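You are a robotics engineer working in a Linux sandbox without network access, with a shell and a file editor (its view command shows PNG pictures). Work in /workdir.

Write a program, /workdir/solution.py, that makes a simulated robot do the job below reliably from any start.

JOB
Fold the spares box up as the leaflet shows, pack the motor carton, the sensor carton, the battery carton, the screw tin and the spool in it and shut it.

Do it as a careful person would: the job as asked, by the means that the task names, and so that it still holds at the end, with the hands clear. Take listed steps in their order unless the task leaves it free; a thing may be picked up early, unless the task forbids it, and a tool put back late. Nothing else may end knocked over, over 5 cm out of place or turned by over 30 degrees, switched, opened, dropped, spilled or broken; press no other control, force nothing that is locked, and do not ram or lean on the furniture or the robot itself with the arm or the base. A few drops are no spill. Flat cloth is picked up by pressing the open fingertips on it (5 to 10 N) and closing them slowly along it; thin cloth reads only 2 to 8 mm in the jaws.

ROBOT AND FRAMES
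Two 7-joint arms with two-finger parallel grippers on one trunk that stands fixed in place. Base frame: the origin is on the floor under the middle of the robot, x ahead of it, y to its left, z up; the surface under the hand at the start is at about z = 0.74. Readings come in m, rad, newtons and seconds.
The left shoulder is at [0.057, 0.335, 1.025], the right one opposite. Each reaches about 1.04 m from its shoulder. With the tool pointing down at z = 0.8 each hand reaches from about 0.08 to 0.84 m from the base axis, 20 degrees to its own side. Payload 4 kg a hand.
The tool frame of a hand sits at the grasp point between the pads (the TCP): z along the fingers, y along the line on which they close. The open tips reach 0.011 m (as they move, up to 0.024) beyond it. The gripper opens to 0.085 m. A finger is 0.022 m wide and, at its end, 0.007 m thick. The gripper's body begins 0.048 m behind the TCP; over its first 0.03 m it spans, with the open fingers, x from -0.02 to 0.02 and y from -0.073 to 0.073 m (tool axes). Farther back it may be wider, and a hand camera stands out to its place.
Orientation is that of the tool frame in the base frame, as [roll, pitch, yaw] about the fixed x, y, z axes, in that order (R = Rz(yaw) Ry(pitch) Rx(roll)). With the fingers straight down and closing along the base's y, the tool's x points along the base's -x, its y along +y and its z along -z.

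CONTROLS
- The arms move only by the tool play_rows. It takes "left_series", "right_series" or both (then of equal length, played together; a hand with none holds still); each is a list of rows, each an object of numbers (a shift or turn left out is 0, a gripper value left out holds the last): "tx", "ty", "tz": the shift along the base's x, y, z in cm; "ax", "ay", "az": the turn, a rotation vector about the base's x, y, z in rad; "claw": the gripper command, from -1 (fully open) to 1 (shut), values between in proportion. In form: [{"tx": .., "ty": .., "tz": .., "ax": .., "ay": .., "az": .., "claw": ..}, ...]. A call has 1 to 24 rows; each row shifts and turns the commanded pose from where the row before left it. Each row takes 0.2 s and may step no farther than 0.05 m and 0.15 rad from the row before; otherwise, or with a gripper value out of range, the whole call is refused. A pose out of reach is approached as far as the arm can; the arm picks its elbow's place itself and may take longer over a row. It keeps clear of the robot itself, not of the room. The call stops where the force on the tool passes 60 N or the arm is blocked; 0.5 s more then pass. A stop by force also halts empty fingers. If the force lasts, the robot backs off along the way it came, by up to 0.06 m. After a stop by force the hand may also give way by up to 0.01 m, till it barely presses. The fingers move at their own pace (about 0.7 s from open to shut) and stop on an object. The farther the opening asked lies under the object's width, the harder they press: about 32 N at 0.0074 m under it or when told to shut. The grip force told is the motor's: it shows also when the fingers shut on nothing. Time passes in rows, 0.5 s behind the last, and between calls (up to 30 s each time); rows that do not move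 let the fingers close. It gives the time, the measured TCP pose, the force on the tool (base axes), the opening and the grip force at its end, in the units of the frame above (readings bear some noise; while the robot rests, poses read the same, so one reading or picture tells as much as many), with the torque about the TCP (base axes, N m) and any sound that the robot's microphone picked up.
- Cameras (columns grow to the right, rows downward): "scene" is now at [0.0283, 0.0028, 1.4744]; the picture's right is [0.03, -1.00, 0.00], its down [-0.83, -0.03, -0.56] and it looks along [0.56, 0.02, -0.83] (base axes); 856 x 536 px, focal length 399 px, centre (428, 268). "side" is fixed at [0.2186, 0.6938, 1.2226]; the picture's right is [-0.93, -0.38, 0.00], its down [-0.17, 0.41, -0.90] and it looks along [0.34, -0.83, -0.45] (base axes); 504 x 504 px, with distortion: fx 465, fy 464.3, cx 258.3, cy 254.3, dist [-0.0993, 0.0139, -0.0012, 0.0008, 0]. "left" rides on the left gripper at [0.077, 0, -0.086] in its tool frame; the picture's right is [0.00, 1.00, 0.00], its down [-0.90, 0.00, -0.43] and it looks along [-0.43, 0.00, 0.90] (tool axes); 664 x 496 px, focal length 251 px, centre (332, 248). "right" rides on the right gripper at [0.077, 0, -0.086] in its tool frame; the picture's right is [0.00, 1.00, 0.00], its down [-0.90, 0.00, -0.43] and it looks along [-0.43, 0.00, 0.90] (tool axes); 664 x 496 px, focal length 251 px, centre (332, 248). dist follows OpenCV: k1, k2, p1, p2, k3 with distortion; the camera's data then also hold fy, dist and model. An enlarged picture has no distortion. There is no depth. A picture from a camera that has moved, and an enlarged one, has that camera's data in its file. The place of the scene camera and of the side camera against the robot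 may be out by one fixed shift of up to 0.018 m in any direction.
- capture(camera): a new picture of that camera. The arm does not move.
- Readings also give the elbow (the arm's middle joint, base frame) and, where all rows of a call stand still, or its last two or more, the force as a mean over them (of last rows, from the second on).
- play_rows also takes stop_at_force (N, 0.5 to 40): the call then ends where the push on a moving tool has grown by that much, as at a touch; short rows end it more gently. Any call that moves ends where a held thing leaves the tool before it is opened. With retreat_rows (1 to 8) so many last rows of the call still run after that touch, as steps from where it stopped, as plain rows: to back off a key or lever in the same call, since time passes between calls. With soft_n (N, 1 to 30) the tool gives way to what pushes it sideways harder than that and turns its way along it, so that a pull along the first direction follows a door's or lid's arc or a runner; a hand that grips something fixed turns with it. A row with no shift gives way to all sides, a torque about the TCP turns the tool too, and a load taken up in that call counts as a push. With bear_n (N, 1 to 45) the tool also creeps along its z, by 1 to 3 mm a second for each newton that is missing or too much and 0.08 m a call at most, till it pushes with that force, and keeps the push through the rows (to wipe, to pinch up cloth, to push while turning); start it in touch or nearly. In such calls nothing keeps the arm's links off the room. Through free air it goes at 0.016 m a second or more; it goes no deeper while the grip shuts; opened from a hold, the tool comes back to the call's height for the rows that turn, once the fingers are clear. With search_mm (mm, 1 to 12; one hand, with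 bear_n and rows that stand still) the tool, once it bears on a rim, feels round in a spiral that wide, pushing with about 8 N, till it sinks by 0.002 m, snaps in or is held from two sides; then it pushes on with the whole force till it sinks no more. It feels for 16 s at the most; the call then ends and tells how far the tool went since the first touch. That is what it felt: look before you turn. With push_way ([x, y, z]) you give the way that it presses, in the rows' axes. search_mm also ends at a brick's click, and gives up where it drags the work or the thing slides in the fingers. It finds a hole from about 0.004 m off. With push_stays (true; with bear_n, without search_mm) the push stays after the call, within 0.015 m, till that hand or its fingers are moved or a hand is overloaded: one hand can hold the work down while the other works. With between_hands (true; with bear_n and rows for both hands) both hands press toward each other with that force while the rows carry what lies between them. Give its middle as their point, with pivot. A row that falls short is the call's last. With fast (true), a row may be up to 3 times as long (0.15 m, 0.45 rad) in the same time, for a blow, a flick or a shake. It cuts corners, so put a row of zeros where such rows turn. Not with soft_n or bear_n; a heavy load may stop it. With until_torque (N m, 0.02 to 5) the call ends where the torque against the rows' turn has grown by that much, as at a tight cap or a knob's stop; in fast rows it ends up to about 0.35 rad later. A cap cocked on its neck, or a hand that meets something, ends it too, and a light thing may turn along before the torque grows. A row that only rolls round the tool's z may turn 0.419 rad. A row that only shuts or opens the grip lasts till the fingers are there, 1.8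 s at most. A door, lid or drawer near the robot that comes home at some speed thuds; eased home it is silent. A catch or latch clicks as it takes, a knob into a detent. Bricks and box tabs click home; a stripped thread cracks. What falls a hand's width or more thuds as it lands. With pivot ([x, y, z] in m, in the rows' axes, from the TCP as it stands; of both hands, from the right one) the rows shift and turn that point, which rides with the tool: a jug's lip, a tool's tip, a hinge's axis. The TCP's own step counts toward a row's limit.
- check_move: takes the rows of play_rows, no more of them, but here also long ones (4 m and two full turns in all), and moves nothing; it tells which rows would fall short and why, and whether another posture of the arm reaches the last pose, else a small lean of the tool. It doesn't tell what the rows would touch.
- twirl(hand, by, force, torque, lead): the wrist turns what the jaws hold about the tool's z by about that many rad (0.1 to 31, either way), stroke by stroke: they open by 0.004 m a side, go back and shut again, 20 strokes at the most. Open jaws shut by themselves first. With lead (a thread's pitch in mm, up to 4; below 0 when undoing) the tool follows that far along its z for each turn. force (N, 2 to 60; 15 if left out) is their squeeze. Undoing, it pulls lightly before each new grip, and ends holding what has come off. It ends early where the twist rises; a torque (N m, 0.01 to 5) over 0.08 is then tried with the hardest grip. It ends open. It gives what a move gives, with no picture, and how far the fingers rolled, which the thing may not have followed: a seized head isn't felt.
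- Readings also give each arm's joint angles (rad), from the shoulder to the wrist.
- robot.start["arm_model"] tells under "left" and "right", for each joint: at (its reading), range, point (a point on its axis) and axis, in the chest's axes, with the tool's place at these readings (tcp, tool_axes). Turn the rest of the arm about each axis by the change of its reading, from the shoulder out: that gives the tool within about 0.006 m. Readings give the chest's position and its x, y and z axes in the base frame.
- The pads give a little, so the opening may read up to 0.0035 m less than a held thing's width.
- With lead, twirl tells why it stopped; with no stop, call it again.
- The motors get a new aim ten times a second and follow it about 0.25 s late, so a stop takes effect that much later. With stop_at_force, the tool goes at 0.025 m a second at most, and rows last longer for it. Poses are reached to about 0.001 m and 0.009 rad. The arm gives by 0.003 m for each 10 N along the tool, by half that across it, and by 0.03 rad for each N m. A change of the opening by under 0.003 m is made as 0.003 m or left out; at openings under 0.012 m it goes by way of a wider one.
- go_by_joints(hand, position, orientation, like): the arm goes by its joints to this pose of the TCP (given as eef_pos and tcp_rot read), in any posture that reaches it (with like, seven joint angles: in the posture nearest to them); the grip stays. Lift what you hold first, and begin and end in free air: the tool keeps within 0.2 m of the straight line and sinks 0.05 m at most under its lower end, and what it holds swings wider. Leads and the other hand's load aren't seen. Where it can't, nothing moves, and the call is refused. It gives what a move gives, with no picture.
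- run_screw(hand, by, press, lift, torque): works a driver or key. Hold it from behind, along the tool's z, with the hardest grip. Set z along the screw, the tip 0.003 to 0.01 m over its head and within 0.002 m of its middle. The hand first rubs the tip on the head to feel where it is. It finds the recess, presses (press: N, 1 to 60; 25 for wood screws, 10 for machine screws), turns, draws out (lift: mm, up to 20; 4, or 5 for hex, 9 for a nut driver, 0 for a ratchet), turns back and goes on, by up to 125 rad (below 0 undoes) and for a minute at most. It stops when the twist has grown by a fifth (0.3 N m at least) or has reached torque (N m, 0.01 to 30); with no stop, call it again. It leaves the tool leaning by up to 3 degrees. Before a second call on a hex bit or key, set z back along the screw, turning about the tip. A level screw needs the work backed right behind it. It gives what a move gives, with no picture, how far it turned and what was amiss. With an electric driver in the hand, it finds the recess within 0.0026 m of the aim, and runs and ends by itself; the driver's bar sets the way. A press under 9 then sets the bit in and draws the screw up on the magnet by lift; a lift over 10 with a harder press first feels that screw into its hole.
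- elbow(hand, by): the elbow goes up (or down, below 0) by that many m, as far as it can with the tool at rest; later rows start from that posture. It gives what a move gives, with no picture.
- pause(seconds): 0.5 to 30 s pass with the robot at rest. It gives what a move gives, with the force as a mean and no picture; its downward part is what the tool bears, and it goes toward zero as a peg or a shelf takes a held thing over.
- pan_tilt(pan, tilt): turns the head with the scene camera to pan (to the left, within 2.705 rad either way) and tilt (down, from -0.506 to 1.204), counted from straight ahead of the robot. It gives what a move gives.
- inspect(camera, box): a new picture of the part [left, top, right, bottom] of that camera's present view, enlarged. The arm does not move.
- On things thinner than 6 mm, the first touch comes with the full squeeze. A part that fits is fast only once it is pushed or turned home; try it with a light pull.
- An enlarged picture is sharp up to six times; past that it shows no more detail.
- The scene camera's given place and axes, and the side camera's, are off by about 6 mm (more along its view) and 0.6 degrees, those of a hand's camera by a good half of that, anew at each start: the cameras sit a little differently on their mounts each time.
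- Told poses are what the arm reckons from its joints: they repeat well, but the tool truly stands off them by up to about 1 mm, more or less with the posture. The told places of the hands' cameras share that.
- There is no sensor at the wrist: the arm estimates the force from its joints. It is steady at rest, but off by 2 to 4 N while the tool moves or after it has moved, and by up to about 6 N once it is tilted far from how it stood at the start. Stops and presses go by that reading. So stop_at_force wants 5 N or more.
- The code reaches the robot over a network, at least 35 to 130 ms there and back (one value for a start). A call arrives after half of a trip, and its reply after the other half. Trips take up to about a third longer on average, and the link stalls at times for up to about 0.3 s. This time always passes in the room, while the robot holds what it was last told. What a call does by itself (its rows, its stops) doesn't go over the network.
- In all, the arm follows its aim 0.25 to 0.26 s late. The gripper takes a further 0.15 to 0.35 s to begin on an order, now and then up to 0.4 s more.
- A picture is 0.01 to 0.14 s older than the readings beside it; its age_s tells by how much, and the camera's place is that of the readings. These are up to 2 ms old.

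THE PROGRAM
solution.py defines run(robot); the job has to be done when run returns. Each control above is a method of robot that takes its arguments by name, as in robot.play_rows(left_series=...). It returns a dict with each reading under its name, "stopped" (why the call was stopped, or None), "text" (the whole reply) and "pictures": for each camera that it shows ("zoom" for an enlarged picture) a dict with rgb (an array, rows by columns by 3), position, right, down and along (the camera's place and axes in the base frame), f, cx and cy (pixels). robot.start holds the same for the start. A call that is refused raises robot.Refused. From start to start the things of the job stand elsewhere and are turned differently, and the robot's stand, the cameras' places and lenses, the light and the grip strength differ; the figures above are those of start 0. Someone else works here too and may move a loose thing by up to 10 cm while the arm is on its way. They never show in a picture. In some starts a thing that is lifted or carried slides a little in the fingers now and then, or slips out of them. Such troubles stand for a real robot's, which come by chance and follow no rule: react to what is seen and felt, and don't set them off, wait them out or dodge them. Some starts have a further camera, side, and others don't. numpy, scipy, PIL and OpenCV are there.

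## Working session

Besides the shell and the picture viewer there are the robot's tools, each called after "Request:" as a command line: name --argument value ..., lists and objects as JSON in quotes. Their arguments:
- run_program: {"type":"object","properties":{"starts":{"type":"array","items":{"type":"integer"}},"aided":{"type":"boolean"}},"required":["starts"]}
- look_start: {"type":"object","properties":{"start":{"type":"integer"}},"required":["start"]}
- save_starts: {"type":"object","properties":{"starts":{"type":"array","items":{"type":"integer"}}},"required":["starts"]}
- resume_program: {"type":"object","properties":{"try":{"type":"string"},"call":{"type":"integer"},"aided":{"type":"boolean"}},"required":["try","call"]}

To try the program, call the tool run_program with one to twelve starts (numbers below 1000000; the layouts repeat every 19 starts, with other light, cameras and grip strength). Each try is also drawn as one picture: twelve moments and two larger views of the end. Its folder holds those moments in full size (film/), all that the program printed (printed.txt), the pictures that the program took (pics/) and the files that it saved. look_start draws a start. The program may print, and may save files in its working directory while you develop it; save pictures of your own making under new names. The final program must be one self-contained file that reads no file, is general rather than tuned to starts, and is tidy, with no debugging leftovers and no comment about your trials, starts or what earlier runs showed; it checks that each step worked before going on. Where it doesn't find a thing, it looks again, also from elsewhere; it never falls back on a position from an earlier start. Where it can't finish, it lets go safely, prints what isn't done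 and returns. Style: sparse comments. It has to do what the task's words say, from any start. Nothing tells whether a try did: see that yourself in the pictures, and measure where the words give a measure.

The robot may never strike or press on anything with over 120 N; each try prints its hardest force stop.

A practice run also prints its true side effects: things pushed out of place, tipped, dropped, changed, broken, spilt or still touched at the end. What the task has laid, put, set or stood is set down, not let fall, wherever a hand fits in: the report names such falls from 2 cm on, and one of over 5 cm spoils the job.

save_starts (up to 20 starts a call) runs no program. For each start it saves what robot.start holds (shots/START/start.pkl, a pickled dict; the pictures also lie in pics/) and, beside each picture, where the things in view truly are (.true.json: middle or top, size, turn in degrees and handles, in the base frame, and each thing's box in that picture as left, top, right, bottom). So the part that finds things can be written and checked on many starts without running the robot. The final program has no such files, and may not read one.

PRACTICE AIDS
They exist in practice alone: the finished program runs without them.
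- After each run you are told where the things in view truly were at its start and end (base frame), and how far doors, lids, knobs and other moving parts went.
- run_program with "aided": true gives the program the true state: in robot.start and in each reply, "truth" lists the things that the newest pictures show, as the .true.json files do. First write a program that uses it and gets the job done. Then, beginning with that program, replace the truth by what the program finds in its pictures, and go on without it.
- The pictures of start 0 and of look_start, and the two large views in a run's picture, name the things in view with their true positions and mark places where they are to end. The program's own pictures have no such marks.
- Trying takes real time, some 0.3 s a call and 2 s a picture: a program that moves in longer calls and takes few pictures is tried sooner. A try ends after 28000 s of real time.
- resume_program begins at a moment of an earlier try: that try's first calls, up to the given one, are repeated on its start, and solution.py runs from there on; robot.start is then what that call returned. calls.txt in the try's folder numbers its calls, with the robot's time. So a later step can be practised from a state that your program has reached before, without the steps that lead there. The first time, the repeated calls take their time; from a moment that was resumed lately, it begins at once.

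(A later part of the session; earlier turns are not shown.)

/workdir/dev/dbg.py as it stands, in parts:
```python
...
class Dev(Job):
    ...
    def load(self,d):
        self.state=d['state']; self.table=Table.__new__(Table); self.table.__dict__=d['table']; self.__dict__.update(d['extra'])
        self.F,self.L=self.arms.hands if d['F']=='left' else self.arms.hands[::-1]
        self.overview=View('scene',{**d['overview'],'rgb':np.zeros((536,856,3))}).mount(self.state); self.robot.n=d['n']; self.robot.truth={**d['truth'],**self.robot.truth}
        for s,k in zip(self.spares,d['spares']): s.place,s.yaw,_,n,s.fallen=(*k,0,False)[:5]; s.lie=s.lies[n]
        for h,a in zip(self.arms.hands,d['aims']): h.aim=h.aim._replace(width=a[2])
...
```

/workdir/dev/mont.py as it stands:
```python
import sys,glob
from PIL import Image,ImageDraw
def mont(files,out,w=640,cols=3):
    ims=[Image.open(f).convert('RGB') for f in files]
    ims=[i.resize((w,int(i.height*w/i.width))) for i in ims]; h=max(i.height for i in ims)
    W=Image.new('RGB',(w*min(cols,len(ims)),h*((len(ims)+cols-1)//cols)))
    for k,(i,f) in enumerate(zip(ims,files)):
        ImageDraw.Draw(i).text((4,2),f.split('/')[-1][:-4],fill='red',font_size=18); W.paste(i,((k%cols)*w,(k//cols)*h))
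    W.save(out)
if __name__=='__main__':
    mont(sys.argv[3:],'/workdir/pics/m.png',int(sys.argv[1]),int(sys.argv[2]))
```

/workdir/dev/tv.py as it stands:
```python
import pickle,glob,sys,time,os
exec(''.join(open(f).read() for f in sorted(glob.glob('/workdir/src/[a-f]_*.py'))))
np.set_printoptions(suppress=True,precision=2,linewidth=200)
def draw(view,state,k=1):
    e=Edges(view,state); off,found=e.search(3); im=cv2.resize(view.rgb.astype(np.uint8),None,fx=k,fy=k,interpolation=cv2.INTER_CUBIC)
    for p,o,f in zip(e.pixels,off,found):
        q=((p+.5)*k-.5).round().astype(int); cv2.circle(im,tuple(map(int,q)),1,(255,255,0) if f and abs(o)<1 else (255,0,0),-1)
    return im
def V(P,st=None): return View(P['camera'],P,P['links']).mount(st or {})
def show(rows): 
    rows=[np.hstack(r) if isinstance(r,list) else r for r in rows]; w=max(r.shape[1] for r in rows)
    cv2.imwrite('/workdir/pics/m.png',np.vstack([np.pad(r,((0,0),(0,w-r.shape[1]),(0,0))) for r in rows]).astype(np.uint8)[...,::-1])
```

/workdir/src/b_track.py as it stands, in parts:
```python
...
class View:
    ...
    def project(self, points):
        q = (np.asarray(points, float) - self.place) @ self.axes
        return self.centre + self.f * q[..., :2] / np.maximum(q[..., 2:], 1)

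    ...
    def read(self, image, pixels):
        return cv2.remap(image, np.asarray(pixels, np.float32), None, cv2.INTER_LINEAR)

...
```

Request:
run_program --starts '[28,29,31,32,34,35]' --aided true

```text
start 28: the program ran to its end; ended at 915 s after 450 calls; force stops 0; side effects: none; picture: runs/057_start28/film.png
truly, at the start (base frame, m): spares box middle [0.44, -0.064, 0.741], turned -163.0 degrees; motor carton middle [0.709, 0.142, 0.75], turned 155.0 degrees; spares box inside top [0.441, -0.065, 0.743], turned -163.0 degrees; sensor carton middle [0.661, -0.013, 0.749], turned -153.0 degrees; battery carton middle [0.591, 0.091, 0.748], turned 91.0 degrees; screw tin middle [0.691, -0.127, 0.748], turned -35.0 degrees; spool middle [0.672, -0.346, 0.749], turned 116.0 degrees; spares box lid middle [0.499, -0.251, 0.741], turned to 0.0 degrees (shut 90.0, open 0.0); spares box right lid wing middle [0.399, -0.285, 0.741], turned to 0.0 degrees (shut 90.0, open 0.0); spares box lid flap middle [0.526, -0.338, 0.741], turned to 0.0 degrees (shut 90.0, open 0.0); alcohol bottle middle [0.453, -0.458, 0.786], turned -90.0 degrees; glue remover bottle middle [0.515, -0.458, 0.777], turned -90.0 degrees; spares box back wall middle [0.47, -0.16, 0.741], turned to -0.0 degrees (shut 90.0, open 0.0); spares box right back ear middle [0.36, -0.194, 0.741], turned to 0.0 degrees (shut 90.0, open 0.0); contact cleaner bottle middle [0.575, -0.458, 0.79], turned -90.0 degrees; flux bottle middle [0.392, -0.458, 0.772], turned -90.0 degrees
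truly, at the end (base frame, m): spares box middle [0.443, 0.053, 0.741], turned -179.0 degrees; motor carton middle [0.406, 0.081, 0.753], turned 1.0 degrees; spares box inside top [0.443, 0.051, 0.743], turned -179.0 degrees; sensor carton middle [0.494, 0.024, 0.752], turned -179.0 degrees; battery carton middle [0.486, 0.078, 0.751], turned 1.0 degrees; screw tin middle [0.385, 0.024, 0.751], turned -34.0 degrees; spool middle [0.436, 0.019, 0.752], turned 118.0 degrees; alcohol bottle middle [0.453, -0.458, 0.786], turned -90.0 degrees; flux bottle middle [0.392, -0.458, 0.772], turned -90.0 degrees; lens fluid bottle middle [0.335, -0.458, 0.781], turned -90.0 degrees; glue remover bottle middle [0.515, -0.458, 0.777], turned -90.0 degrees; contact cleaner bottle middle [0.575, -0.458, 0.79], turned -90.0 degrees; main controller module middle [0.575, 0.447, 0.746], turned -90.0 degrees; cleaning caddy middle [0.42, -0.65, 0.754], turned -90.0 degrees; motor driver module middle [0.637, 0.46, 0.75], turned -90.0 degrees; spares box wall top middle [0.442, 0.126, 0.789], turned to 92.0 degrees (shut 90.0, open 0.0)
truly, parts that move: spares box lid turns from 90 (shut) to 0 (open) degrees: 0 at the start, -2.6 to 92.9 on the way, 92.9 at the end; spares box right lid wing turns from 90 (shut) to 0 (open) degrees: 0 at the start, 0 to 167.3 on the way, 100 at the end; spares box lid flap turns from 90 (shut) to 0 (open) degrees: 0 at the start, 0 to 103.3 on the way, 86.7 at the end; spares box back wall turns from 90 (shut) to 0 (open) degrees: -0 at the start, -0.1 to 90.5 on the way, 87.4 at the end; spares box right back ear turns from 90 (shut) to 0 (open) degrees: 0 at the start, -24.5 to 148.8 on the way, 89.4 at the end; spares box front wall turns from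 90 (shut) to 0 (open) degrees: -0 at the start, -0 to 91.5 on the way, 89.4 at the end; spares box wall top turns from 90 (shut) to 0 (open) degrees: -0 at the start, -0 to 93.6 on the way, 92 at the end; spares box right front ear turns from 90 (shut) to 0 (open) degrees: -0 at the start, -24.6 to 149 on the way, 89.6 at the end
 T 66 436 33 184.8 e 1.9 -28.7 -0.2 a0.32 
  !! 204 ['stopped in row 3 (left hand): the held thing left the tool; the commanded pose is now the measured one']
  !! 205 ['stopped in row 1 (left hand): the held thing left the tool; the commanded pose is now the measured one']
  !! 222 ['heard: click, click']
tight 1l7 19l7 33r7 67l7 227r7
0:0 1:38 2:79 3:98 4:116 5:132 6:148 7:166 8:182 9:200 10:228 11:255 12:274 13:292 14:317 15:338 16:359 17:380 18:402 19:424 20:426
END 21 call 450 x=443 y=53 ya=-179 li=93 wi+=100 fl=87 ba=87 be+=89 fr=89 to=92 fe+=90 in=87 si+=90 fe-=90 be-=89 si-=90 wi-=97

start 29: the program ran to its end; ended at 1075 s after 497 calls; force stops 0; side effects: none; picture: runs/057_start29/film.png
truly, at the start (base frame, m): spares box middle [0.506, 0.062, 0.741], turned 152.0 degrees; motor carton middle [0.758, 0.182, 0.75], turned -111.0 degrees; spares box inside top [0.505, 0.06, 0.743], turned 152.0 degrees; sensor carton middle [0.671, 0.229, 0.749], turned 1.0 degrees; battery carton middle [0.744, 0.071, 0.748], turned -54.0 degrees; screw tin middle [0.664, -0.081, 0.748], turned 34.0 degrees; spool middle [0.738, -0.157, 0.749], turned -86.0 degrees; spares box left lid wing middle [0.506, -0.164, 0.741], turned to 0.0 degrees (shut 90.0, open 0.0); spares box left back ear middle [0.561, -0.081, 0.741], turned to 0.0 degrees (shut 90.0, open 0.0); spares box lid middle [0.414, -0.112, 0.741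], turned to -0.0 degrees (shut 90.0, open 0.0); alcohol bottle middle [0.503, -0.358, 0.786], turned -90.0 degrees; spares box lid flap middle [0.372, -0.192, 0.741], turned to 0.0 degrees (shut 90.0, open 0.0); spares box back wall middle [0.459, -0.027, 0.741], turned to -0.0 degrees (shut 90.0, open 0.0); glue remover bottle middle [0.565, -0.358, 0.777], turned -90.0 degrees; contact cleaner bottle middle [0.625, -0.358, 0.79], turned -90.0 degrees; flux bottle middle [0.442, -0.358, 0.772], turned -90.0 degrees
truly, at the end (base frame, m): spares box middle [0.498, 0.053, 0.741], turned 179.0 degrees; motor carton middle [0.461, 0.081, 0.753], turned 178.0 degrees; spares box inside top [0.498, 0.052, 0.743], turned 179.0 degrees; sensor carton middle [0.546, 0.022, 0.752], turned -3.0 degrees; battery carton middle [0.544, 0.075, 0.751], turned 177.0 degrees; screw tin middle [0.439, 0.028, 0.751], turned 94.0 degrees; spool middle [0.489, 0.021, 0.752], turned -87.0 degrees; lens fluid bottle middle [0.385, -0.358, 0.781], turned -90.0 degrees; flux bottle middle [0.442, -0.358, 0.772], turned -90.0 degrees; alcohol bottle middle [0.503, -0.358, 0.786], turned -90.0 degrees; glue remover bottle middle [0.565, -0.358, 0.777], turned -90.0 degrees; cleaning caddy middle [0.47, -0.55, 0.754], turned -90.0 degrees; contact cleaner bottle middle [0.625, -0.358, 0.79], turned -90.0 degrees; main controller module middle [0.625, 0.547, 0.746], turned -90.0 degrees; spares box wall top middle [0.499, 0.127, 0.79], turned to 79.0 degrees (shut 90.0, open 0.0); spares box right front ear middle [0.437, 0.128, 0.766], turned to 89.6 degrees (shut 90.0, open 0.0)
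truly, parts that move: spares box left lid wing turns from 90 (shut) to 0 (open) degrees: 0 at the start, 0 to 167.6 on the way, 100 at the end; spares box left back ear turns from 90 (shut) to 0 (open) degrees: 0 at the start, -12.4 to 147.4 on the way, 89.4 at the end; spares box lid turns from 90 (shut) to 0 (open) degrees: -0 at the start, -0.7 to 92.3 on the way, 92.3 at the end; spares box lid flap turns from 90 (shut) to 0 (open) degrees: 0 at the start, 0 to 105.9 on the way, 87.3 at the end; spares box back wall turns from 90 (shut) to 0 (open) degrees: -0 at the start, -0.1 to 90.5 on the way, 87.6 at the end; spares box right front ear turns from 90 (shut) to 0 (open) degrees: -0 at the start, -17.9 to 149.5 on the way, 89.6 at the end; spares box right side turns from 90 (shut) to 0 (open) degrees: 0 at the start, 0 to 142.5 on the way, 88.7 at the end; spares box right back ear turns from 90 (shut) to 0 (open) degrees: 0 at the start, -17.9 to 148.3 on the way, 89.4 at the end
 S 40 batter scene 4 0.41 [742  70   0] lie 1 e [-2.2 -1. ] -0
 S 40 batter scene 105 0.41 [742  70   0] lie 1 e [-2.2 -1. ] -0
 S 72 batter scene 4 0.40 [742  70   0] lie 1 e [-2.2 -0.8] 0
 S 72 batter scene 105 0.40 [742  70   0] lie 1 e [-2.2 -0.8] 0
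 S 94 batter scene 4 0.40 [742  70   0] lie 1 e [-2.1 -0.9] 0
 S 94 batter scene 105 0.40 [742  70   0] lie 1 e [-2.1 -0.9] 0
 S 116 batter scene 4 0.39 [742  70   0] lie 1 e [-2.1 -0.9] 0
 S 116 batter scene 105 0.39 [742  70   0] lie 1 e [-2.1 -0.9] 0
 S 136 batter scene 4 0.41 [742  70   0] lie 1 e [-2.1 -1. ] -0
 S 136 batter scene 105 0.41 [742  70   0] lie 1 e [-2.1 -1. ] -0
 S 156 batter scene 4 0.40 [742  70   0] lie 1 e [-2.2 -0.9] 0
 S 156 batter scene 105 0.40 [742  70   0] lie 1 e [-2.2 -0.9] 0
 S 177 batter scene 4 0.39 [742  70   0] lie 1 e [-2.2 -0.9] 0
 S 177 batter scene 105 0.39 [742  70   0] lie 1 e [-2.2 -0.9] 0
 S 197 batter scene 4 0.39 [742  70   0] lie 1 e [-2.2 -0.9] 0
 S 197 batter scene 105 0.39 [742  70   0] lie 1 e [-2.2 -0.9] 0
  !! 222 ['stopped in row 2 (left hand): the held thing left the tool; the commanded pose is now the measured one']
  !! 242 ['heard: click, click']
 S 249 batter scene 4 0.40 [742  70   0] lie 1 e [-2.1 -0.9] -0
 S 249 batter scene 105 0.40 [742  70   0] lie 1 e [-2.1 -0.9] -0
 S 280 batter scene 4 0.41 [742  70   0] lie 1 e [-2.1 -1. ] -0
 S 280 batter scene 105 0.41 [742  70   0] lie 1 e [-2.1 -1. ] -0
 S 303 batter scene 4 0.39 [742  70   0] lie 1 e [-2.2 -0.9] 0
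 S 303 batter scene 105 0.39 [742  70   0] lie 1 e [-2.2 -0.9] 0
 S 325 batter scene 4 0.40 [742  70   0] lie 1 e [-2.1 -1. ] 0
 S 325 batter scene 105 0.40 [742  70   0] lie 1 e [-2.1 -1. ] 0
FAILED 423 pack the screw tin : the screw tin is not in the fingers
tight 1r7 19l7 33r7 246r7
0:0 1:38 2:70 3:92 4:114 5:134 6:154 7:175 8:195 9:217 10:247 11:278 12:301 13:323 14:352 15:373 16:394 17:415 18:449 19:471 20:473
END 21 call 497 x=498 y=53 ya=179 wi-=100 be-=89 li=92 fl=87 ba=88 fe+=90 si+=89 be+=89 wi+=100 fr=90 si-=89 to=79 in=100 fe-=90

start 31: the program ran to its end; ended at 923 s after 451 calls; force stops 0; side effects: none; picture: runs/057_start31/film.png
truly, at the start (base frame, m): spares box middle [0.431, -0.111, 0.741], turned -169.0 degrees; motor carton middle [0.636, 0.09, 0.75], turned 80.0 degrees; spares box inside top [0.431, -0.112, 0.743], turned -169.0 degrees; sensor carton middle [0.502, 0.135, 0.749], turned -91.0 degrees; battery carton middle [0.673, -0.168, 0.748], turned -94.0 degrees; screw tin middle [0.626, -0.261, 0.748], turned -158.0 degrees; spool middle [0.636, -0.082, 0.749], turned 170.0 degrees; spares box lid middle [0.467, -0.304, 0.741], turned to 0.0 degrees (shut 90.0, open 0.0); spares box back wall middle [0.449, -0.21, 0.741], turned to -0.0 degrees (shut 90.0, open 0.0); spares box left lid wing middle [0.571, -0.287, 0.741], turned to 0.0 degrees (shut 90.0, open 0.0); spares box right lid wing middle [0.364, -0.326, 0.741], turned to 0.0 degrees (shut 90.0, open 0.0); spares box lid flap middle [0.484, -0.393, 0.741], turned to 0.0 degrees (shut 90.0, open 0.0); contact cleaner bottle middle [0.525, -0.458, 0.79], turned -90.0 degrees; spares box left back ear middle [0.563, -0.188, 0.741], turned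 to 0.0 degrees (shut 90.0, open 0.0); glue remover bottle middle [0.465, -0.458, 0.777], turned -90.0 degrees; spares box left front ear middle [0.525, 0.011, 0.741], turned to -0.0 degrees (shut 90.0, open 0.0)
truly, at the end (base frame, m): spares box middle [0.43, 0.055, 0.741], turned 179.0 degrees; motor carton middle [0.393, 0.082, 0.753], turned -1.0 degrees; spares box inside top [0.43, 0.053, 0.743], turned 179.0 degrees; sensor carton middle [0.479, 0.024, 0.752], turned 179.0 degrees; battery carton middle [0.476, 0.077, 0.751], turned 0.0 degrees; screw tin middle [0.374, 0.028, 0.751], turned -158.0 degrees; spool middle [0.425, 0.021, 0.752], turned 168.0 degrees; alcohol bottle middle [0.403, -0.458, 0.786], turned -90.0 degrees; glue remover bottle middle [0.465, -0.458, 0.777], turned -90.0 degrees; flux bottle middle [0.342, -0.458, 0.772], turned -90.0 degrees; contact cleaner bottle middle [0.525, -0.458, 0.79], turned -90.0 degrees; lens fluid bottle middle [0.285, -0.458, 0.781], turned -90.0 degrees; main controller module middle [0.525, 0.447, 0.746], turned -90.0 degrees; motor driver module middle [0.587, 0.46, 0.75], turned -90.0 degrees; cleaning caddy middle [0.37, -0.65, 0.754], turned -90.0 degrees; spares box wall top middle [0.431, 0.129, 0.789], turned to 92.2 degrees (shut 90.0, open 0.0)
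truly, parts that move: spares box lid turns from 90 (shut) to 0 (open) degrees: 0 at the start, -1.4 to 91.8 on the way, 91.8 at the end; spares box back wall turns from 90 (shut) to 0 (open) degrees: -0 at the start, -0.1 to 90.5 on the way, 87.3 at the end; spares box left lid wing turns from 90 (shut) to 0 (open) degrees: 0 at the start, 0 to 167.1 on the way, 98 at the end; spares box right lid wing turns from 90 (shut) to 0 (open) degrees: 0 at the start, 0 to 166.8 on the way, 99.7 at the end; spares box lid flap turns from 90 (shut) to 0 (open) degrees: 0 at the start, 0 to 107.7 on the way, 87.7 at the end; spares box left back ear turns from 90 (shut) to 0 (open) degrees: 0 at the start, -10.7 to 146 on the way, 89.4 at the end; spares box left front ear turns from 90 (shut) to 0 (open) degrees: -0 at the start, -10.7 to 146.8 on the way, 89.6 at the end; spares box right front ear turns from 90 (shut) to 0 (open) degrees: -0 at the start, -21.4 to 148.7 on the way, 89.6 at the end
 T 67 425 2 183.2 e 2.8 -55.7 0.2 a0.21 
  !! 205 ['stopped in row 3 (left hand): the held thing left the tool; the commanded pose is now the measured one']
  !! 222 ['heard: click, click']
 T 286 426 49 179.8 e -0.1 1.0 -0.2 a0.88 wi-=18(25)
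tight 19l7 33r7 227r7
0:0 1:39 2:80 3:99 4:117 5:133 6:149 7:167 8:183 9:201 10:228 11:255 12:274 13:292 14:317 15:338 16:359 17:381 18:403 19:425 20:427
END 21 call 451 x=430 y=55 ya=179 li=92 ba=87 wi-=98 wi+=100 fl=88 be-=89 fe-=90 fe+=90 in=87 to=92 fr=89 si+=90 si-=90 be+=89

start 32: the program ran to its end; ended at 989 s after 485 calls; force stops 0; side effects: none; picture: runs/057_start32/film.png
truly, at the start (base frame, m): spares box middle [0.404, -0.073, 0.741], turned -157.0 degrees; motor carton middle [0.694, 0.019, 0.75], turned -76.0 degrees; spares box inside top [0.405, -0.075, 0.743], turned -157.0 degrees; sensor carton middle [0.618, 0.074, 0.749], turned -79.0 degrees; battery carton middle [0.6, -0.003, 0.748], turned -96.0 degrees; screw tin middle [0.681, -0.063, 0.748], turned 169.0 degrees; spool middle [0.692, -0.206, 0.749], turned 87.0 degrees; spares box lid middle [0.481, -0.254, 0.741], turned to 0.0 degrees (shut 90.0, open 0.0); spares box back wall middle [0.443, -0.166, 0.741], turned to -0.0 degrees (shut 90.0, open 0.0); spares box left lid wing middle [0.579, -0.216, 0.741], turned to 0.0 degrees (shut 90.0, open 0.0); spares box left front ear middle [0.471, 0.066, 0.741], turned to -0.0 degrees (shut 90.0, open 0.0); spares box left back ear middle [0.55, -0.121, 0.741], turned to 0.0 degrees (shut 90.0, open 0.0); spares box lid flap middle [0.516, -0.338, 0.741], turned to 0.0 degrees (shut 90.0, open 0.0); spares box right lid wing middle [0.385, -0.298, 0.741], turned to 0.0 degrees (shut 90.0, open 0.0); spares box right back ear middle [0.337, -0.21, 0.741], turned to 0.0 degrees (shut 90.0, open 0.0); spares box left side middle [0.511, -0.028, 0.741], turned to 0.0 degrees (shut 90.0, open 0.0)
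truly, at the end (base frame, m): spares box middle [0.426, 0.051, 0.741], turned 180.0 degrees; motor carton middle [0.39, 0.077, 0.753], turned 0.0 degrees; spares box inside top [0.426, 0.049, 0.743], turned 180.0 degrees; sensor carton middle [0.476, 0.02, 0.752], turned 179.0 degrees; battery carton middle [0.468, 0.073, 0.751], turned 179.0 degrees; screw tin middle [0.37, 0.022, 0.751], turned 168.0 degrees; spool middle [0.42, 0.015, 0.752], turned 86.0 degrees; alcohol bottle middle [0.403, -0.458, 0.786], turned -90.0 degrees; glue remover bottle middle [0.465, -0.458, 0.777], turned -90.0 degrees; flux bottle middle [0.342, -0.458, 0.772], turned -90.0 degrees; contact cleaner bottle middle [0.525, -0.458, 0.79], turned -90.0 degrees; lens fluid bottle middle [0.285, -0.458, 0.781], turned -90.0 degrees; main controller module middle [0.525, 0.447, 0.746], turned -90.0 degrees; motor driver module middle [0.587, 0.46, 0.75], turned -90.0 degrees; cleaning caddy middle [0.37, -0.65, 0.754], turned -90.0 degrees; spares box wall top middle [0.426, 0.124, 0.79], turned to 90.3 degrees (shut 90.0, open 0.0)
truly, parts that move: spares box lid turns from 90 (shut) to 0 (open) degrees: 0 at the start, -3.4 to 91.2 on the way, 91.2 at the end; spares box back wall turns from 90 (shut) to 0 (open) degrees: -0 at the start, -0.1 to 90.5 on the way, 87.3 at the end; spares box left lid wing turns from 90 (shut) to 0 (open) degrees: 0 at the start, 0 to 165.6 on the way, 97.6 at the end; spares box left front ear turns from 90 (shut) to 0 (open) degrees: -0 at the start, -14.7 to 147.8 on the way, 89.6 at the end; spares box left back ear turns from 90 (shut) to 0 (open) degrees: 0 at the start, -14.6 to 146.7 on the way, 89.4 at the end; spares box lid flap turns from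 90 (shut) to 0 (open) degrees: 0 at the start, 0 to 106.8 on the way, 88.2 at the end; spares box right lid wing turns from 90 (shut) to 0 (open) degrees: 0 at the start, 0 to 169 on the way, 101 at the end; spares box right back ear turns from 90 (shut) to 0 (open) degrees: 0 at the start, -22.6 to 148 on the way, 89.4 at the end
 T 66 417 32 186.0 e 4.1 -28.3 -0.0 a0.32 
  !! 204 ['stopped in row 3 (left hand): the held thing left the tool; the commanded pose is now the measured one']
  !! 205 ['stopped in row 2 (left hand): the held thing left the tool; the commanded pose is now the measured one']
  !! 222 ['heard: click, click']
  !! 476 ['stopped in row 3 (right hand): the held thing left the tool; the commanded pose is now the measured one']
tight 1l7 19l7 33r7 67l7 227r7 256l7
0:0 1:38 2:79 3:98 4:116 5:132 6:148 7:166 8:182 9:200 10:228 11:272 12:291 13:309 14:334 15:372 16:393 17:414 18:436 19:458 20:460
END 21 call 485 x=426 y=51 ya=180 li=91 ba=87 wi-=98 fe-=90 be-=89 fl=88 wi+=101 be+=89 si-=89 to=90 fr=89 in=89 fe+=90 si+=89

start 34: the program ran to its end; ended at 924 s after 469 calls; force stops 0; side effects: none; picture: runs/057_start34/film.png
truly, at the start (base frame, m): spares box middle [0.414, 0.096, 0.741], turned 158.0 degrees; motor carton middle [0.72, 0.207, 0.75], turned -4.0 degrees; spares box inside top [0.414, 0.095, 0.743], turned 158.0 degrees; sensor carton middle [0.681, 0.091, 0.749], turned -45.0 degrees; battery carton middle [0.574, -0.029, 0.748], turned -112.0 degrees; screw tin middle [0.588, -0.141, 0.748], turned -18.0 degrees; spool middle [0.69, -0.157, 0.749], turned -24.0 degrees; spares box inner wall middle [0.473, 0.24, 0.741], turned to 0.0 degrees (shut 90.0, open 0.0); spares box wall top middle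 [0.463, 0.215, 0.741], turned to 0.0 degrees (shut 90.0, open 0.0); spares box front wall middle [0.452, 0.19, 0.741], turned to -0.0 degrees (shut 90.0, open 0.0); contact cleaner bottle middle [0.575, -0.358, 0.79], turned -90.0 degrees; spares box left front ear middle [0.56, 0.148, 0.741], turned to -0.0 degrees (shut 90.0, open 0.0); alcohol bottle middle [0.453, -0.358, 0.786], turned -90.0 degrees; glue remover bottle middle [0.515, -0.358, 0.777], turned -90.0 degrees; spares box left lid wing middle [0.437, -0.128, 0.741], turned to 0.0 degrees (shut 90.0, open 0.0); spares box right front ear middle [0.346, 0.235, 0.741], turned to -0.0 degrees (shut 90.0, open 0.0)
truly, at the end (base frame, m): spares box middle [0.444, 0.06, 0.741], turned 179.0 degrees; motor carton middle [0.406, 0.088, 0.753], turned -1.0 degrees; spares box inside top [0.444, 0.059, 0.743], turned 179.0 degrees; sensor carton middle [0.493, 0.03, 0.752], turned 179.0 degrees; battery carton middle [0.486, 0.083, 0.751], turned 179.0 degrees; screw tin middle [0.385, 0.033, 0.751], turned -17.0 degrees; spool middle [0.435, 0.027, 0.752], turned -31.0 degrees; alcohol bottle middle [0.453, -0.358, 0.786], turned -90.0 degrees; flux bottle middle [0.392, -0.358, 0.772], turned -90.0 degrees; lens fluid bottle middle [0.335, -0.358, 0.781], turned -90.0 degrees; glue remover bottle middle [0.515, -0.358, 0.777], turned -90.0 degrees; cleaning caddy middle [0.42, -0.55, 0.754], turned -90.0 degrees; contact cleaner bottle middle [0.575, -0.358, 0.79], turned -90.0 degrees; main controller module middle [0.575, 0.547, 0.746], turned -90.0 degrees; blue cloth middle [0.608, -0.549, 0.75], its own corners [[0.546, -0.411, 0.741], [0.546, -0.697, 0.741], [0.689, -0.688, 0.741], [0.66, -0.397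, 0.743]], 45% lying open; spares box wall top middle [0.445, 0.134, 0.789], turned to 90.9 degrees (shut 90.0, open 0.0)
truly, parts that move: spares box inner wall turns from 90 (shut) to 0 (open) degrees: 0 at the start, 0 to 123.3 on the way, 88.2 at the end; spares box wall top turns from 90 (shut) to 0 (open) degrees: 0 at the start, 0 to 92.7 on the way, 90.9 at the end; spares box front wall turns from 90 (shut) to 0 (open) degrees: -0 at the start, -0.1 to 91.6 on the way, 89.4 at the end; spares box left front ear turns from 90 (shut) to 0 (open) degrees: -0 at the start, -13.5 to 146.8 on the way, 89.6 at the end; spares box left lid wing turns from 90 (shut) to 0 (open) degrees: 0 at the start, 0 to 164.3 on the way, 96.4 at the end; spares box right front ear turns from 90 (shut) to 0 (open) degrees: -0 at the start, -24.5 to 149.8 on the way, 89.6 at the end; spares box right side turns from 90 (shut) to 0 (open) degrees: -0 at the start, -0 to 144.9 on the way, 89.4 at the end; spares box right back ear turns from 90 (shut) to 0 (open) degrees: 0 at the start, -24.5 to 148.7 on the way, 89.4 at the end
  !! 241 ['heard: click, click']
tight 1r7 19l7 33r7 74r7 100l7 246r7
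0:0 1:38 2:100 3:119 4:137 5:153 6:169 7:187 8:203 9:221 10:247 11:274 12:293 13:311 14:336 15:357 16:378 17:399 18:421 19:443 20:445
END 21 call 469 x=444 y=60 ya=179 in=88 to=91 fr=89 fe-=90 wi-=96 fe+=90 si+=89 be+=89 ba=87 be-=89 li=92 si-=89 wi+=100 fl=87

start 35: the program ran to its end; ended at 954 s after 502 calls; force stops 0; side effects: none; picture: runs/057_start35/film.png
truly, at the start (base frame, m): spares box middle [0.372, -0.038, 0.741], turned -168.0 degrees; motor carton middle [0.607, 0.109, 0.75], turned 60.0 degrees; spares box inside top [0.372, -0.04, 0.743], turned -168.0 degrees; sensor carton middle [0.537, 0.199, 0.749], turned -84.0 degrees; battery carton middle [0.602, 0.015, 0.748], turned -16.0 degrees; screw tin middle [0.656, -0.286, 0.748], turned 70.0 degrees; spool middle [0.611, -0.13, 0.749], turned 148.0 degrees; contact cleaner bottle middle [0.525, -0.408, 0.79], turned -90.0 degrees; spares box left front ear middle [0.463, 0.087, 0.741], turned to -0.0 degrees (shut 90.0, open 0.0); glue remover bottle middle [0.465, -0.408, 0.777], turned -90.0 degrees; spares box left lid wing middle [0.518, -0.21, 0.741], turned to 0.0 degrees (shut 90.0, open 0.0); spares box lid middle [0.414, -0.23, 0.741], turned to 0.0 degrees (shut 90.0, open 0.0); spares box lid flap middle [0.434, -0.319, 0.741], turned to 0.0 degrees (shut 90.0, open 0.0); alcohol bottle middle [0.403, -0.408, 0.786], turned -90.0 degrees; spares box left side middle [0.485, -0.013, 0.741], turned to 0.0 degrees (shut 90.0, open 0.0); spares box back wall middle [0.394, -0.136, 0.741], turned to -0.0 degrees (shut 90.0, open 0.0)
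truly, at the end (base frame, m): spares box middle [0.427, -0.001, 0.741], turned 179.0 degrees; motor carton middle [0.394, 0.028, 0.753], turned -1.0 degrees; spares box inside top [0.427, -0.002, 0.743], turned 179.0 degrees; sensor carton middle [0.477, -0.034, 0.752], turned 178.0 degrees; battery carton middle [0.47, 0.017, 0.751], turned -2.0 degrees; screw tin middle [0.369, -0.03, 0.751], turned 69.0 degrees; spool middle [0.418, -0.037, 0.752], turned 176.0 degrees; alcohol bottle middle [0.403, -0.408, 0.786], turned -90.0 degrees; glue remover bottle middle [0.465, -0.408, 0.777], turned -90.0 degrees; flux bottle middle [0.342, -0.408, 0.772], turned -90.0 degrees; contact cleaner bottle middle [0.525, -0.408, 0.79], turned -90.0 degrees; lens fluid bottle middle [0.285, -0.408, 0.781], turned -90.0 degrees; main controller module middle [0.525, 0.497, 0.746], turned -90.0 degrees; cleaning caddy middle [0.37, -0.6, 0.754], turned -90.0 degrees; motor driver module middle [0.587, 0.51, 0.75], turned -90.0 degrees; blue cloth middle [0.559, -0.599, 0.75], its own corners [[0.497, -0.461, 0.741], [0.496, -0.747, 0.741], [0.639, -0.738, 0.741], [0.61, -0.447, 0.743]], 45% lying open
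truly, parts that move: spares box left front ear turns from 90 (shut) to 0 (open) degrees: -0 at the start, -12.6 to 146.1 on the way, 89.6 at the end; spares box left lid wing turns from 90 (shut) to 0 (open) degrees: 0 at the start, 0 to 168.7 on the way, 100.2 at the end; spares box lid turns from 90 (shut) to 0 (open) degrees: 0 at the start, -5 to 92.4 on the way, 92.4 at the end; spares box lid flap turns from 90 (shut) to 0 (open) degrees: 0 at the start, 0 to 105.1 on the way, 87.1 at the end; spares box left side turns from 90 (shut) to 0 (open) degrees: 0 at the start, 0 to 140.6 on the way, 89.4 at the end; spares box back wall turns from 90 (shut) to 0 (open) degrees: -0 at the start, -0.1 to 90.5 on the way, 87.4 at the end; spares box right lid wing turns from 90 (shut) to 0 (open) degrees: 0 at the start, 0 to 169.2 on the way, 101.2 at the end; spares box front wall turns from 90 (shut) to 0 (open) degrees: -0 at the start, -0.1 to 91.7 on the way, 89.4 at the end
  !! 232 ['heard: click, click']
 T 366 427 -6 178.7 e 0.4 -4.3 -0.3 a0.61 
 T 370 427 -6 178.7 e 0.4 -4.2 -0.3 a0.61 
 T 379 428 -6 178.7 e 0.6 -4.1 -0.3 a0.61 
 T 391 427 -6 178.7 e 0.5 -3.2 -0.3 a0.61 
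 T 395 427 -6 178.7 e 0.4 -3.2 -0.3 a0.61 
 T 404 428 -6 178.7 e 0.7 -3.3 -0.3 a0.59 
 T 416 428 -6 178.7 e 0.5 -4.1 -0.3 a0.60 
 T 420 427 -6 178.7 e 0.5 -4.2 -0.3 a0.60 
 T 430 428 -6 178.7 e 0.7 -4.1 -0.3 a0.64 
 T 442 428 -6 178.7 e 0.5 -4.1 -0.3 a0.60 
 T 446 428 -6 178.7 e 0.6 -4.2 -0.3 a0.61 
 T 456 428 -6 178.7 e 0.7 -4.2 -0.3 a0.62 
 T 468 428 -6 178.7 e 0.6 -4.1 -0.3 a0.60 
 T 472 428 -6 178.7 e 0.6 -4.2 -0.3 a0.60 
 T 474 428 -6 178.7 e 0.5 -4.1 -0.3 a0.59 
 T 478 428 -6 178.7 e 0.6 -4.2 -0.3 a0.61 
 T 482 428 -6 178.7 e 0.6 -4.1 -0.3 a0.60 
  !! 493 ['stopped in row 4 (right hand): the held thing left the tool; the commanded pose is now the measured one']
tight 1l7 19l7 33r7 237r7 336r7
0:0 1:38 2:91 3:110 4:128 5:144 6:160 7:178 8:194 9:212 10:238 11:282 12:301 13:319 14:344 15:365 16:390 17:415 18:441 19:467 20:473
END 21 call 502 x=427 y=-1 ya=179 fe-=90 wi-=100 li=92 fl=87 si-=89 ba=87 wi+=101 fr=89 to=91 fe+=90 in=88 si+=89 be-=89 be+=89
```

```bash
cd /workdir && ls runs/057_start35/t03[3-7]* && python3 - <<'E'
exec(open('/workdir/dev/tv.py').read())
ims=[]
for n in sorted(glob.glob('/workdir/runs/057_start35/t03[2-7]*.pkl')):
    d=pickle.load(open(n,'rb')); T=d['truth']; print(n[-8:],*['%s %.1f/%.1f/%.1f'%(k,d['before'][k],d['after'][k],T[k]) for k in('x','y','yaw','back','lid','flap','wing+','wing-')])
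d=pickle.load(open('/workdir/runs/057_start35/t0370.pkl','rb')); v=V(d['view'],d['after'])
ims=[draw(v,d['after']),draw(v,{**d['after'],**{k:x for k,x in d['truth'].items()}})]
d=pickle.load(open('/workdir/runs/057_start29/s0040.pkl','rb')); v=V(d['view'],d['state'])
c=v.project(d['middle']).astype(int); crop=v.rgb[max(0,c[1]-45):c[1]+45,c[0]-70:c[0]+70]
show([ims,[v.rgb,cv2.resize(crop,(856,536),interpolation=cv2.INTER_CUBIC).clip(0,255)]])
E
```

```text
runs/057_start35/t0334.pkl
runs/057_start35/t0344.pkl
runs/057_start35/t0345.pkl
runs/057_start35/t0354.pkl
runs/057_start35/t0366.pkl
runs/057_start35/t0370.pkl
runs/057_start35/t0379.pkl
0320.pkl x 425.8/425.8/425.0 y 0.6/0.6/0.0 yaw 180.3/180.3/-180.0 back 0.0/0.0/-0.0 lid 0.0/0.0/0.0 flap 59.6/59.6/59.0 wing+ 102.5/102.5/101.3 wing- 102.4/102.4/100.9
0325.pkl x 425.8/425.9/425.0 y 0.6/0.5/0.0 yaw 180.3/180.3/-180.0 back 0.0/0.0/0.0 lid 0.0/0.0/0.0 flap 59.6/59.6/59.0 wing+ 102.5/102.5/101.3 wing- 102.4/102.4/100.9
0334.pkl x 425.9/427.5/427.0 y 0.5/-1.8/-2.0 yaw 180.3/179.1/179.0 back 0.0/25.3/25.5 lid 0.0/0.0/-0.3 flap 59.6/59.6/59.0 wing+ 102.5/102.5/101.3 wing- 102.4/102.4/100.2
0344.pkl x 427.5/426.8/427.0 y -1.8/-2.1/-2.0 yaw 179.1/179.4/179.0 back 42.0/44.0/43.4 lid 0.0/0.0/0.4 flap 59.6/59.6/59.3 wing+ 102.5/102.5/101.3 wing- 102.4/101.9/100.2
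0345.pkl x 426.8/426.6/427.0 y -2.1/-2.2/-2.0 yaw 179.4/179.4/179.0 back 44.0/44.0/43.4 lid 0.0/0.0/0.4 flap 59.6/59.6/59.3 wing+ 102.5/102.5/101.3 wing- 101.9/101.9/100.2
0354.pkl x 426.6/427.5/427.0 y -2.2/-2.3/-2.0 yaw 179.4/179.1/179.0 back 44.0/44.0/43.4 lid 0.0/0.0/0.4 flap 59.6/59.6/59.3 wing+ 102.5/102.5/101.3 wing- 101.9/101.9/100.2
0366.pkl x 427.5/427.4/427.0 y -2.3/-6.3/-2.0 yaw 179.1/178.7/179.0 back 44.0/44.0/41.9 lid 0.0/0.0/0.0 flap 59.6/59.6/59.3 wing+ 102.5/102.5/101.3 wing- 101.9/101.9/100.2
0370.pkl x 428.3/427.4/427.0 y -8.3/-6.2/-2.0 yaw 179.1/178.7/179.0 back 44.0/44.0/41.9 lid 0.0/0.0/0.0 flap 59.6/59.6/59.3 wing+ 102.5/102.5/101.3 wing- 101.9/101.9/100.2
0379.pkl x 427.4/427.6/427.0 y -6.3/-6.1/-2.0 yaw 178.7/178.7/179.0 back 44.0/44.0/41.9 lid 0.0/0.0/0.0 flap 59.6/59.6/59.3 wing+ 102.5/102.5/101.3 wing- 101.9/101.9/100.2
```

View /workdir/pics/m.png

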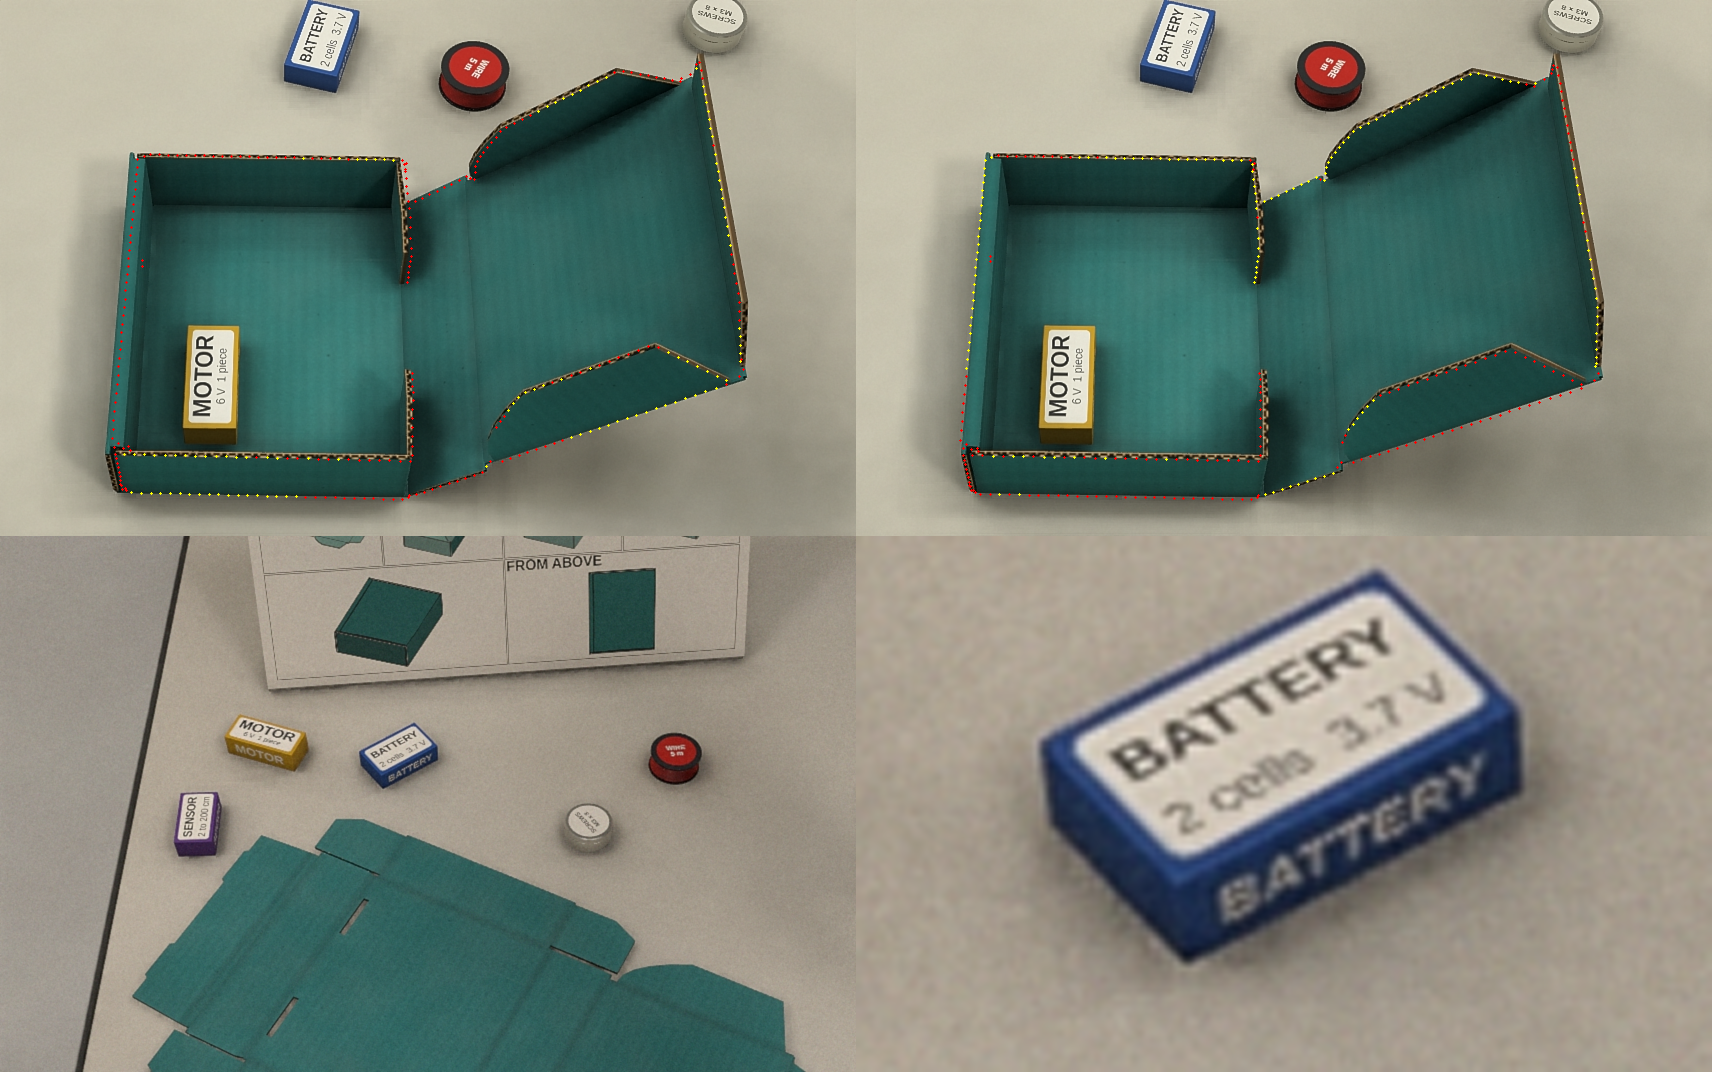

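```bash
cd /workdir && sed -n 344,367p runs/057_start35/calls.txt | tr '\n' ';'; ls runs/057_start35/pics | awk -F_ '$1>=0' | sed -n 1,400p | grep png | tr '\n' ' ' | cut -c1-2500; python3 - <<'E'
import pickle,numpy as np
np.set_printoptions(precision=2,suppress=True)
d=pickle.load(open('/workdir/runs/057_start35/state14.pkl','rb')); print([(s[0].round(),round(s[1])) for s in d['spares']])
for n,h,q in pickle.load(open('/workdir/runs/057_start35/joints.pkl','rb')):
    if 346<=n<=365 and h=='right': print(n,q)
E
```

```text
344 742.2 s inspect;345 743.3 s inspect;346 743.5 s inspect;347 746.6 s play_rows;348 747.7 s pause;349 747.7 s capture;350 749.1 s play_rows;351 750.7 s play_rows;352 751.8 s play_rows;353 754.6 s play_rows;354 754.7 s inspect;355 755.7 s play_rows;356 756.7 s pause;357 756.8 s capture;358 758.0 s play_rows;359 760.0 s play_rows;360 760.8 s play_rows;361 762.0 s play_rows;362 763.9 s play_rows;363 764.9 s pause;364 765.0 s capture;365 768.1 s play_rows;366 768.2 s inspect;367 770.2 s play_rows;000_left.png 000_right.png 000_scene.png 000_side.png 005_scene.png 006_zoom.png 009_left.png 013_left.png 017_left.png 020_left.png 027_right.png 031_right.png 034_right.png 038_right.png 042_zoom.png 043_zoom.png 045_zoom.png 047_scene.png 048_zoom.png 049_zoom.png 053_right.png 060_right.png 068_right.png 080_zoom.png 090_zoom.png 095_left.png 102_left.png 110_left.png 113_zoom.png 114_zoom.png 119_zoom.png 127_zoom.png 135_zoom.png 136_zoom.png 137_zoom.png 142_zoom.png 149_zoom.png 156_zoom.png 157_zoom.png 158_zoom.png 164_zoom.png 174_zoom.png 175_zoom.png 176_zoom.png 182_zoom.png 192_zoom.png 193_zoom.png 194_zoom.png 201_zoom.png 212_zoom.png 213_zoom.png 215_zoom.png 220_zoom.png 230_zoom.png 231_zoom.png 232_zoom.png 238_zoom.png 244_zoom.png 250_zoom.png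 278_zoom.png 279_zoom.png 280_zoom.png 284_left.png 290_left.png 297_left.png 307_zoom.png 312_zoom.png 319_zoom.png 325_zoom.png 326_zoom.png 327_zoom.png 332_zoom.png 339_zoom.png 346_zoom.png 347_zoom.png 348_zoom.png 352_zoom.png 358_zoom.png 365_zoom.png 366_zoom.png 367_zoom.png 371_zoom.png 381_zoom.png 392_zoom.png 393_zoom.png 394_zoom.png 397_left.png 402_zoom.png 405_left.png 412_left.png 414_zoom.png 417_scene.png 418_zoom.png 419_zoom.png 422_left.png 427_zoom.png 430_left.png 437_left.png 439_zoom.png 442_scene.png 443_zoom.png 444_zoom.png 447_right.png 452_zoom.png 455_right.png 462_right.png 464_zoom.png 467_scene.png 468_zoom.png 469_zoom.png 472_right.png 478_zoom.png 481_right.png 488_right.png 490_zoom.png 493_scene.png 494_zoom.png 495_zoom.png 498_right.png 504_zoom.png 507_right.png 514_right.png 516_zoom.png 519_scene.png 520_zoom.png 521_zoom.png 522_zoom.png 525_scene.png 526_zoom.png 530_zoom.png 551_zoom.png 
[(array([629., 127.,   0.]), 60), (array([536., 278.,   0.]), 96), (array([635., -37.,   0.]), 164), (array([ 655., -285.,    0.]), 0), (array([ 610., -130.,    0.]), 0)]
347 [-1.23  0.69 -1.57  1.85  0.71  1.36  2.61]
348 [-1.23  0.69 -1.57  1.85  0.71  1.36  2.61]
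350 [-1.23  0.69 -1.57  1.85  0.71  1.36  2.61]
351 [-1.23  0.69 -1.57  1.85  0.71  1.36  2.61]
352 [-1.23  0.69 -1.57  1.85  0.71  1.36  2.61]
353 [-1.23  0.69 -1.57  1.85  0.71  1.36  2.61]
355 [-1.23  0.69 -1.57  1.85  0.71  1.36  2.61]
356 [-1.23  0.69 -1.57  1.85  0.71  1.36  2.61]
358 [-1.23  0.69 -1.57  1.85  0.71  1.36  2.61]
359 [-1.23  0.69 -1.57  1.85  0.71  1.36  2.61]
360 [-1.23  0.69 -1.57  1.85  0.71  1.36  2.61]
361 [-1.23  0.69 -1.57  1.85  0.71  1.36  2.61]
362 [-1.23  0.69 -1.57  1.85  0.71  1.36  2.61]
363 [-1.23  0.69 -1.57  1.85  0.71  1.36  2.61]
365 [-1.23  0.69 -1.57  1.85  0.71  1.36  2.61]
```

```bash
cd /workdir && python3 dev/mont.py 856 2 runs/057_start35/pics/{393_zoom,402_zoom,405_left,412_left}.png && python3 - <<'E'
import pickle
for n in (344,345,354,366):
    d=pickle.load(open('/workdir/runs/057_start35/t%04d.pkl'%n,'rb')); print(n,{k:v for k,v in d['fresh'].items()})
E
```

```text
344 {'x': 427.0, 'y': -2.0, 'yaw': 179.0, 'lid': 0.4, 'flap': 59.3}
345 {'x': 427.0, 'y': -2.0, 'yaw': 179.0, 'lid': 0.4, 'flap': 59.3}
354 {'x': 427.0, 'y': -2.0, 'yaw': 179.0, 'front ear-': 89.6, 'side-': 89.4, 'back': 43.4, 'front': 89.4, 'top': 90.6, 'front ear+': 89.6, 'inner': 88.5, 'side+': 89.4, 'back ear+': 88.2}
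366 {'x': 427.0, 'y': -2.0, 'yaw': 179.0, 'lid': 0.0, 'flap': 59.3}
```

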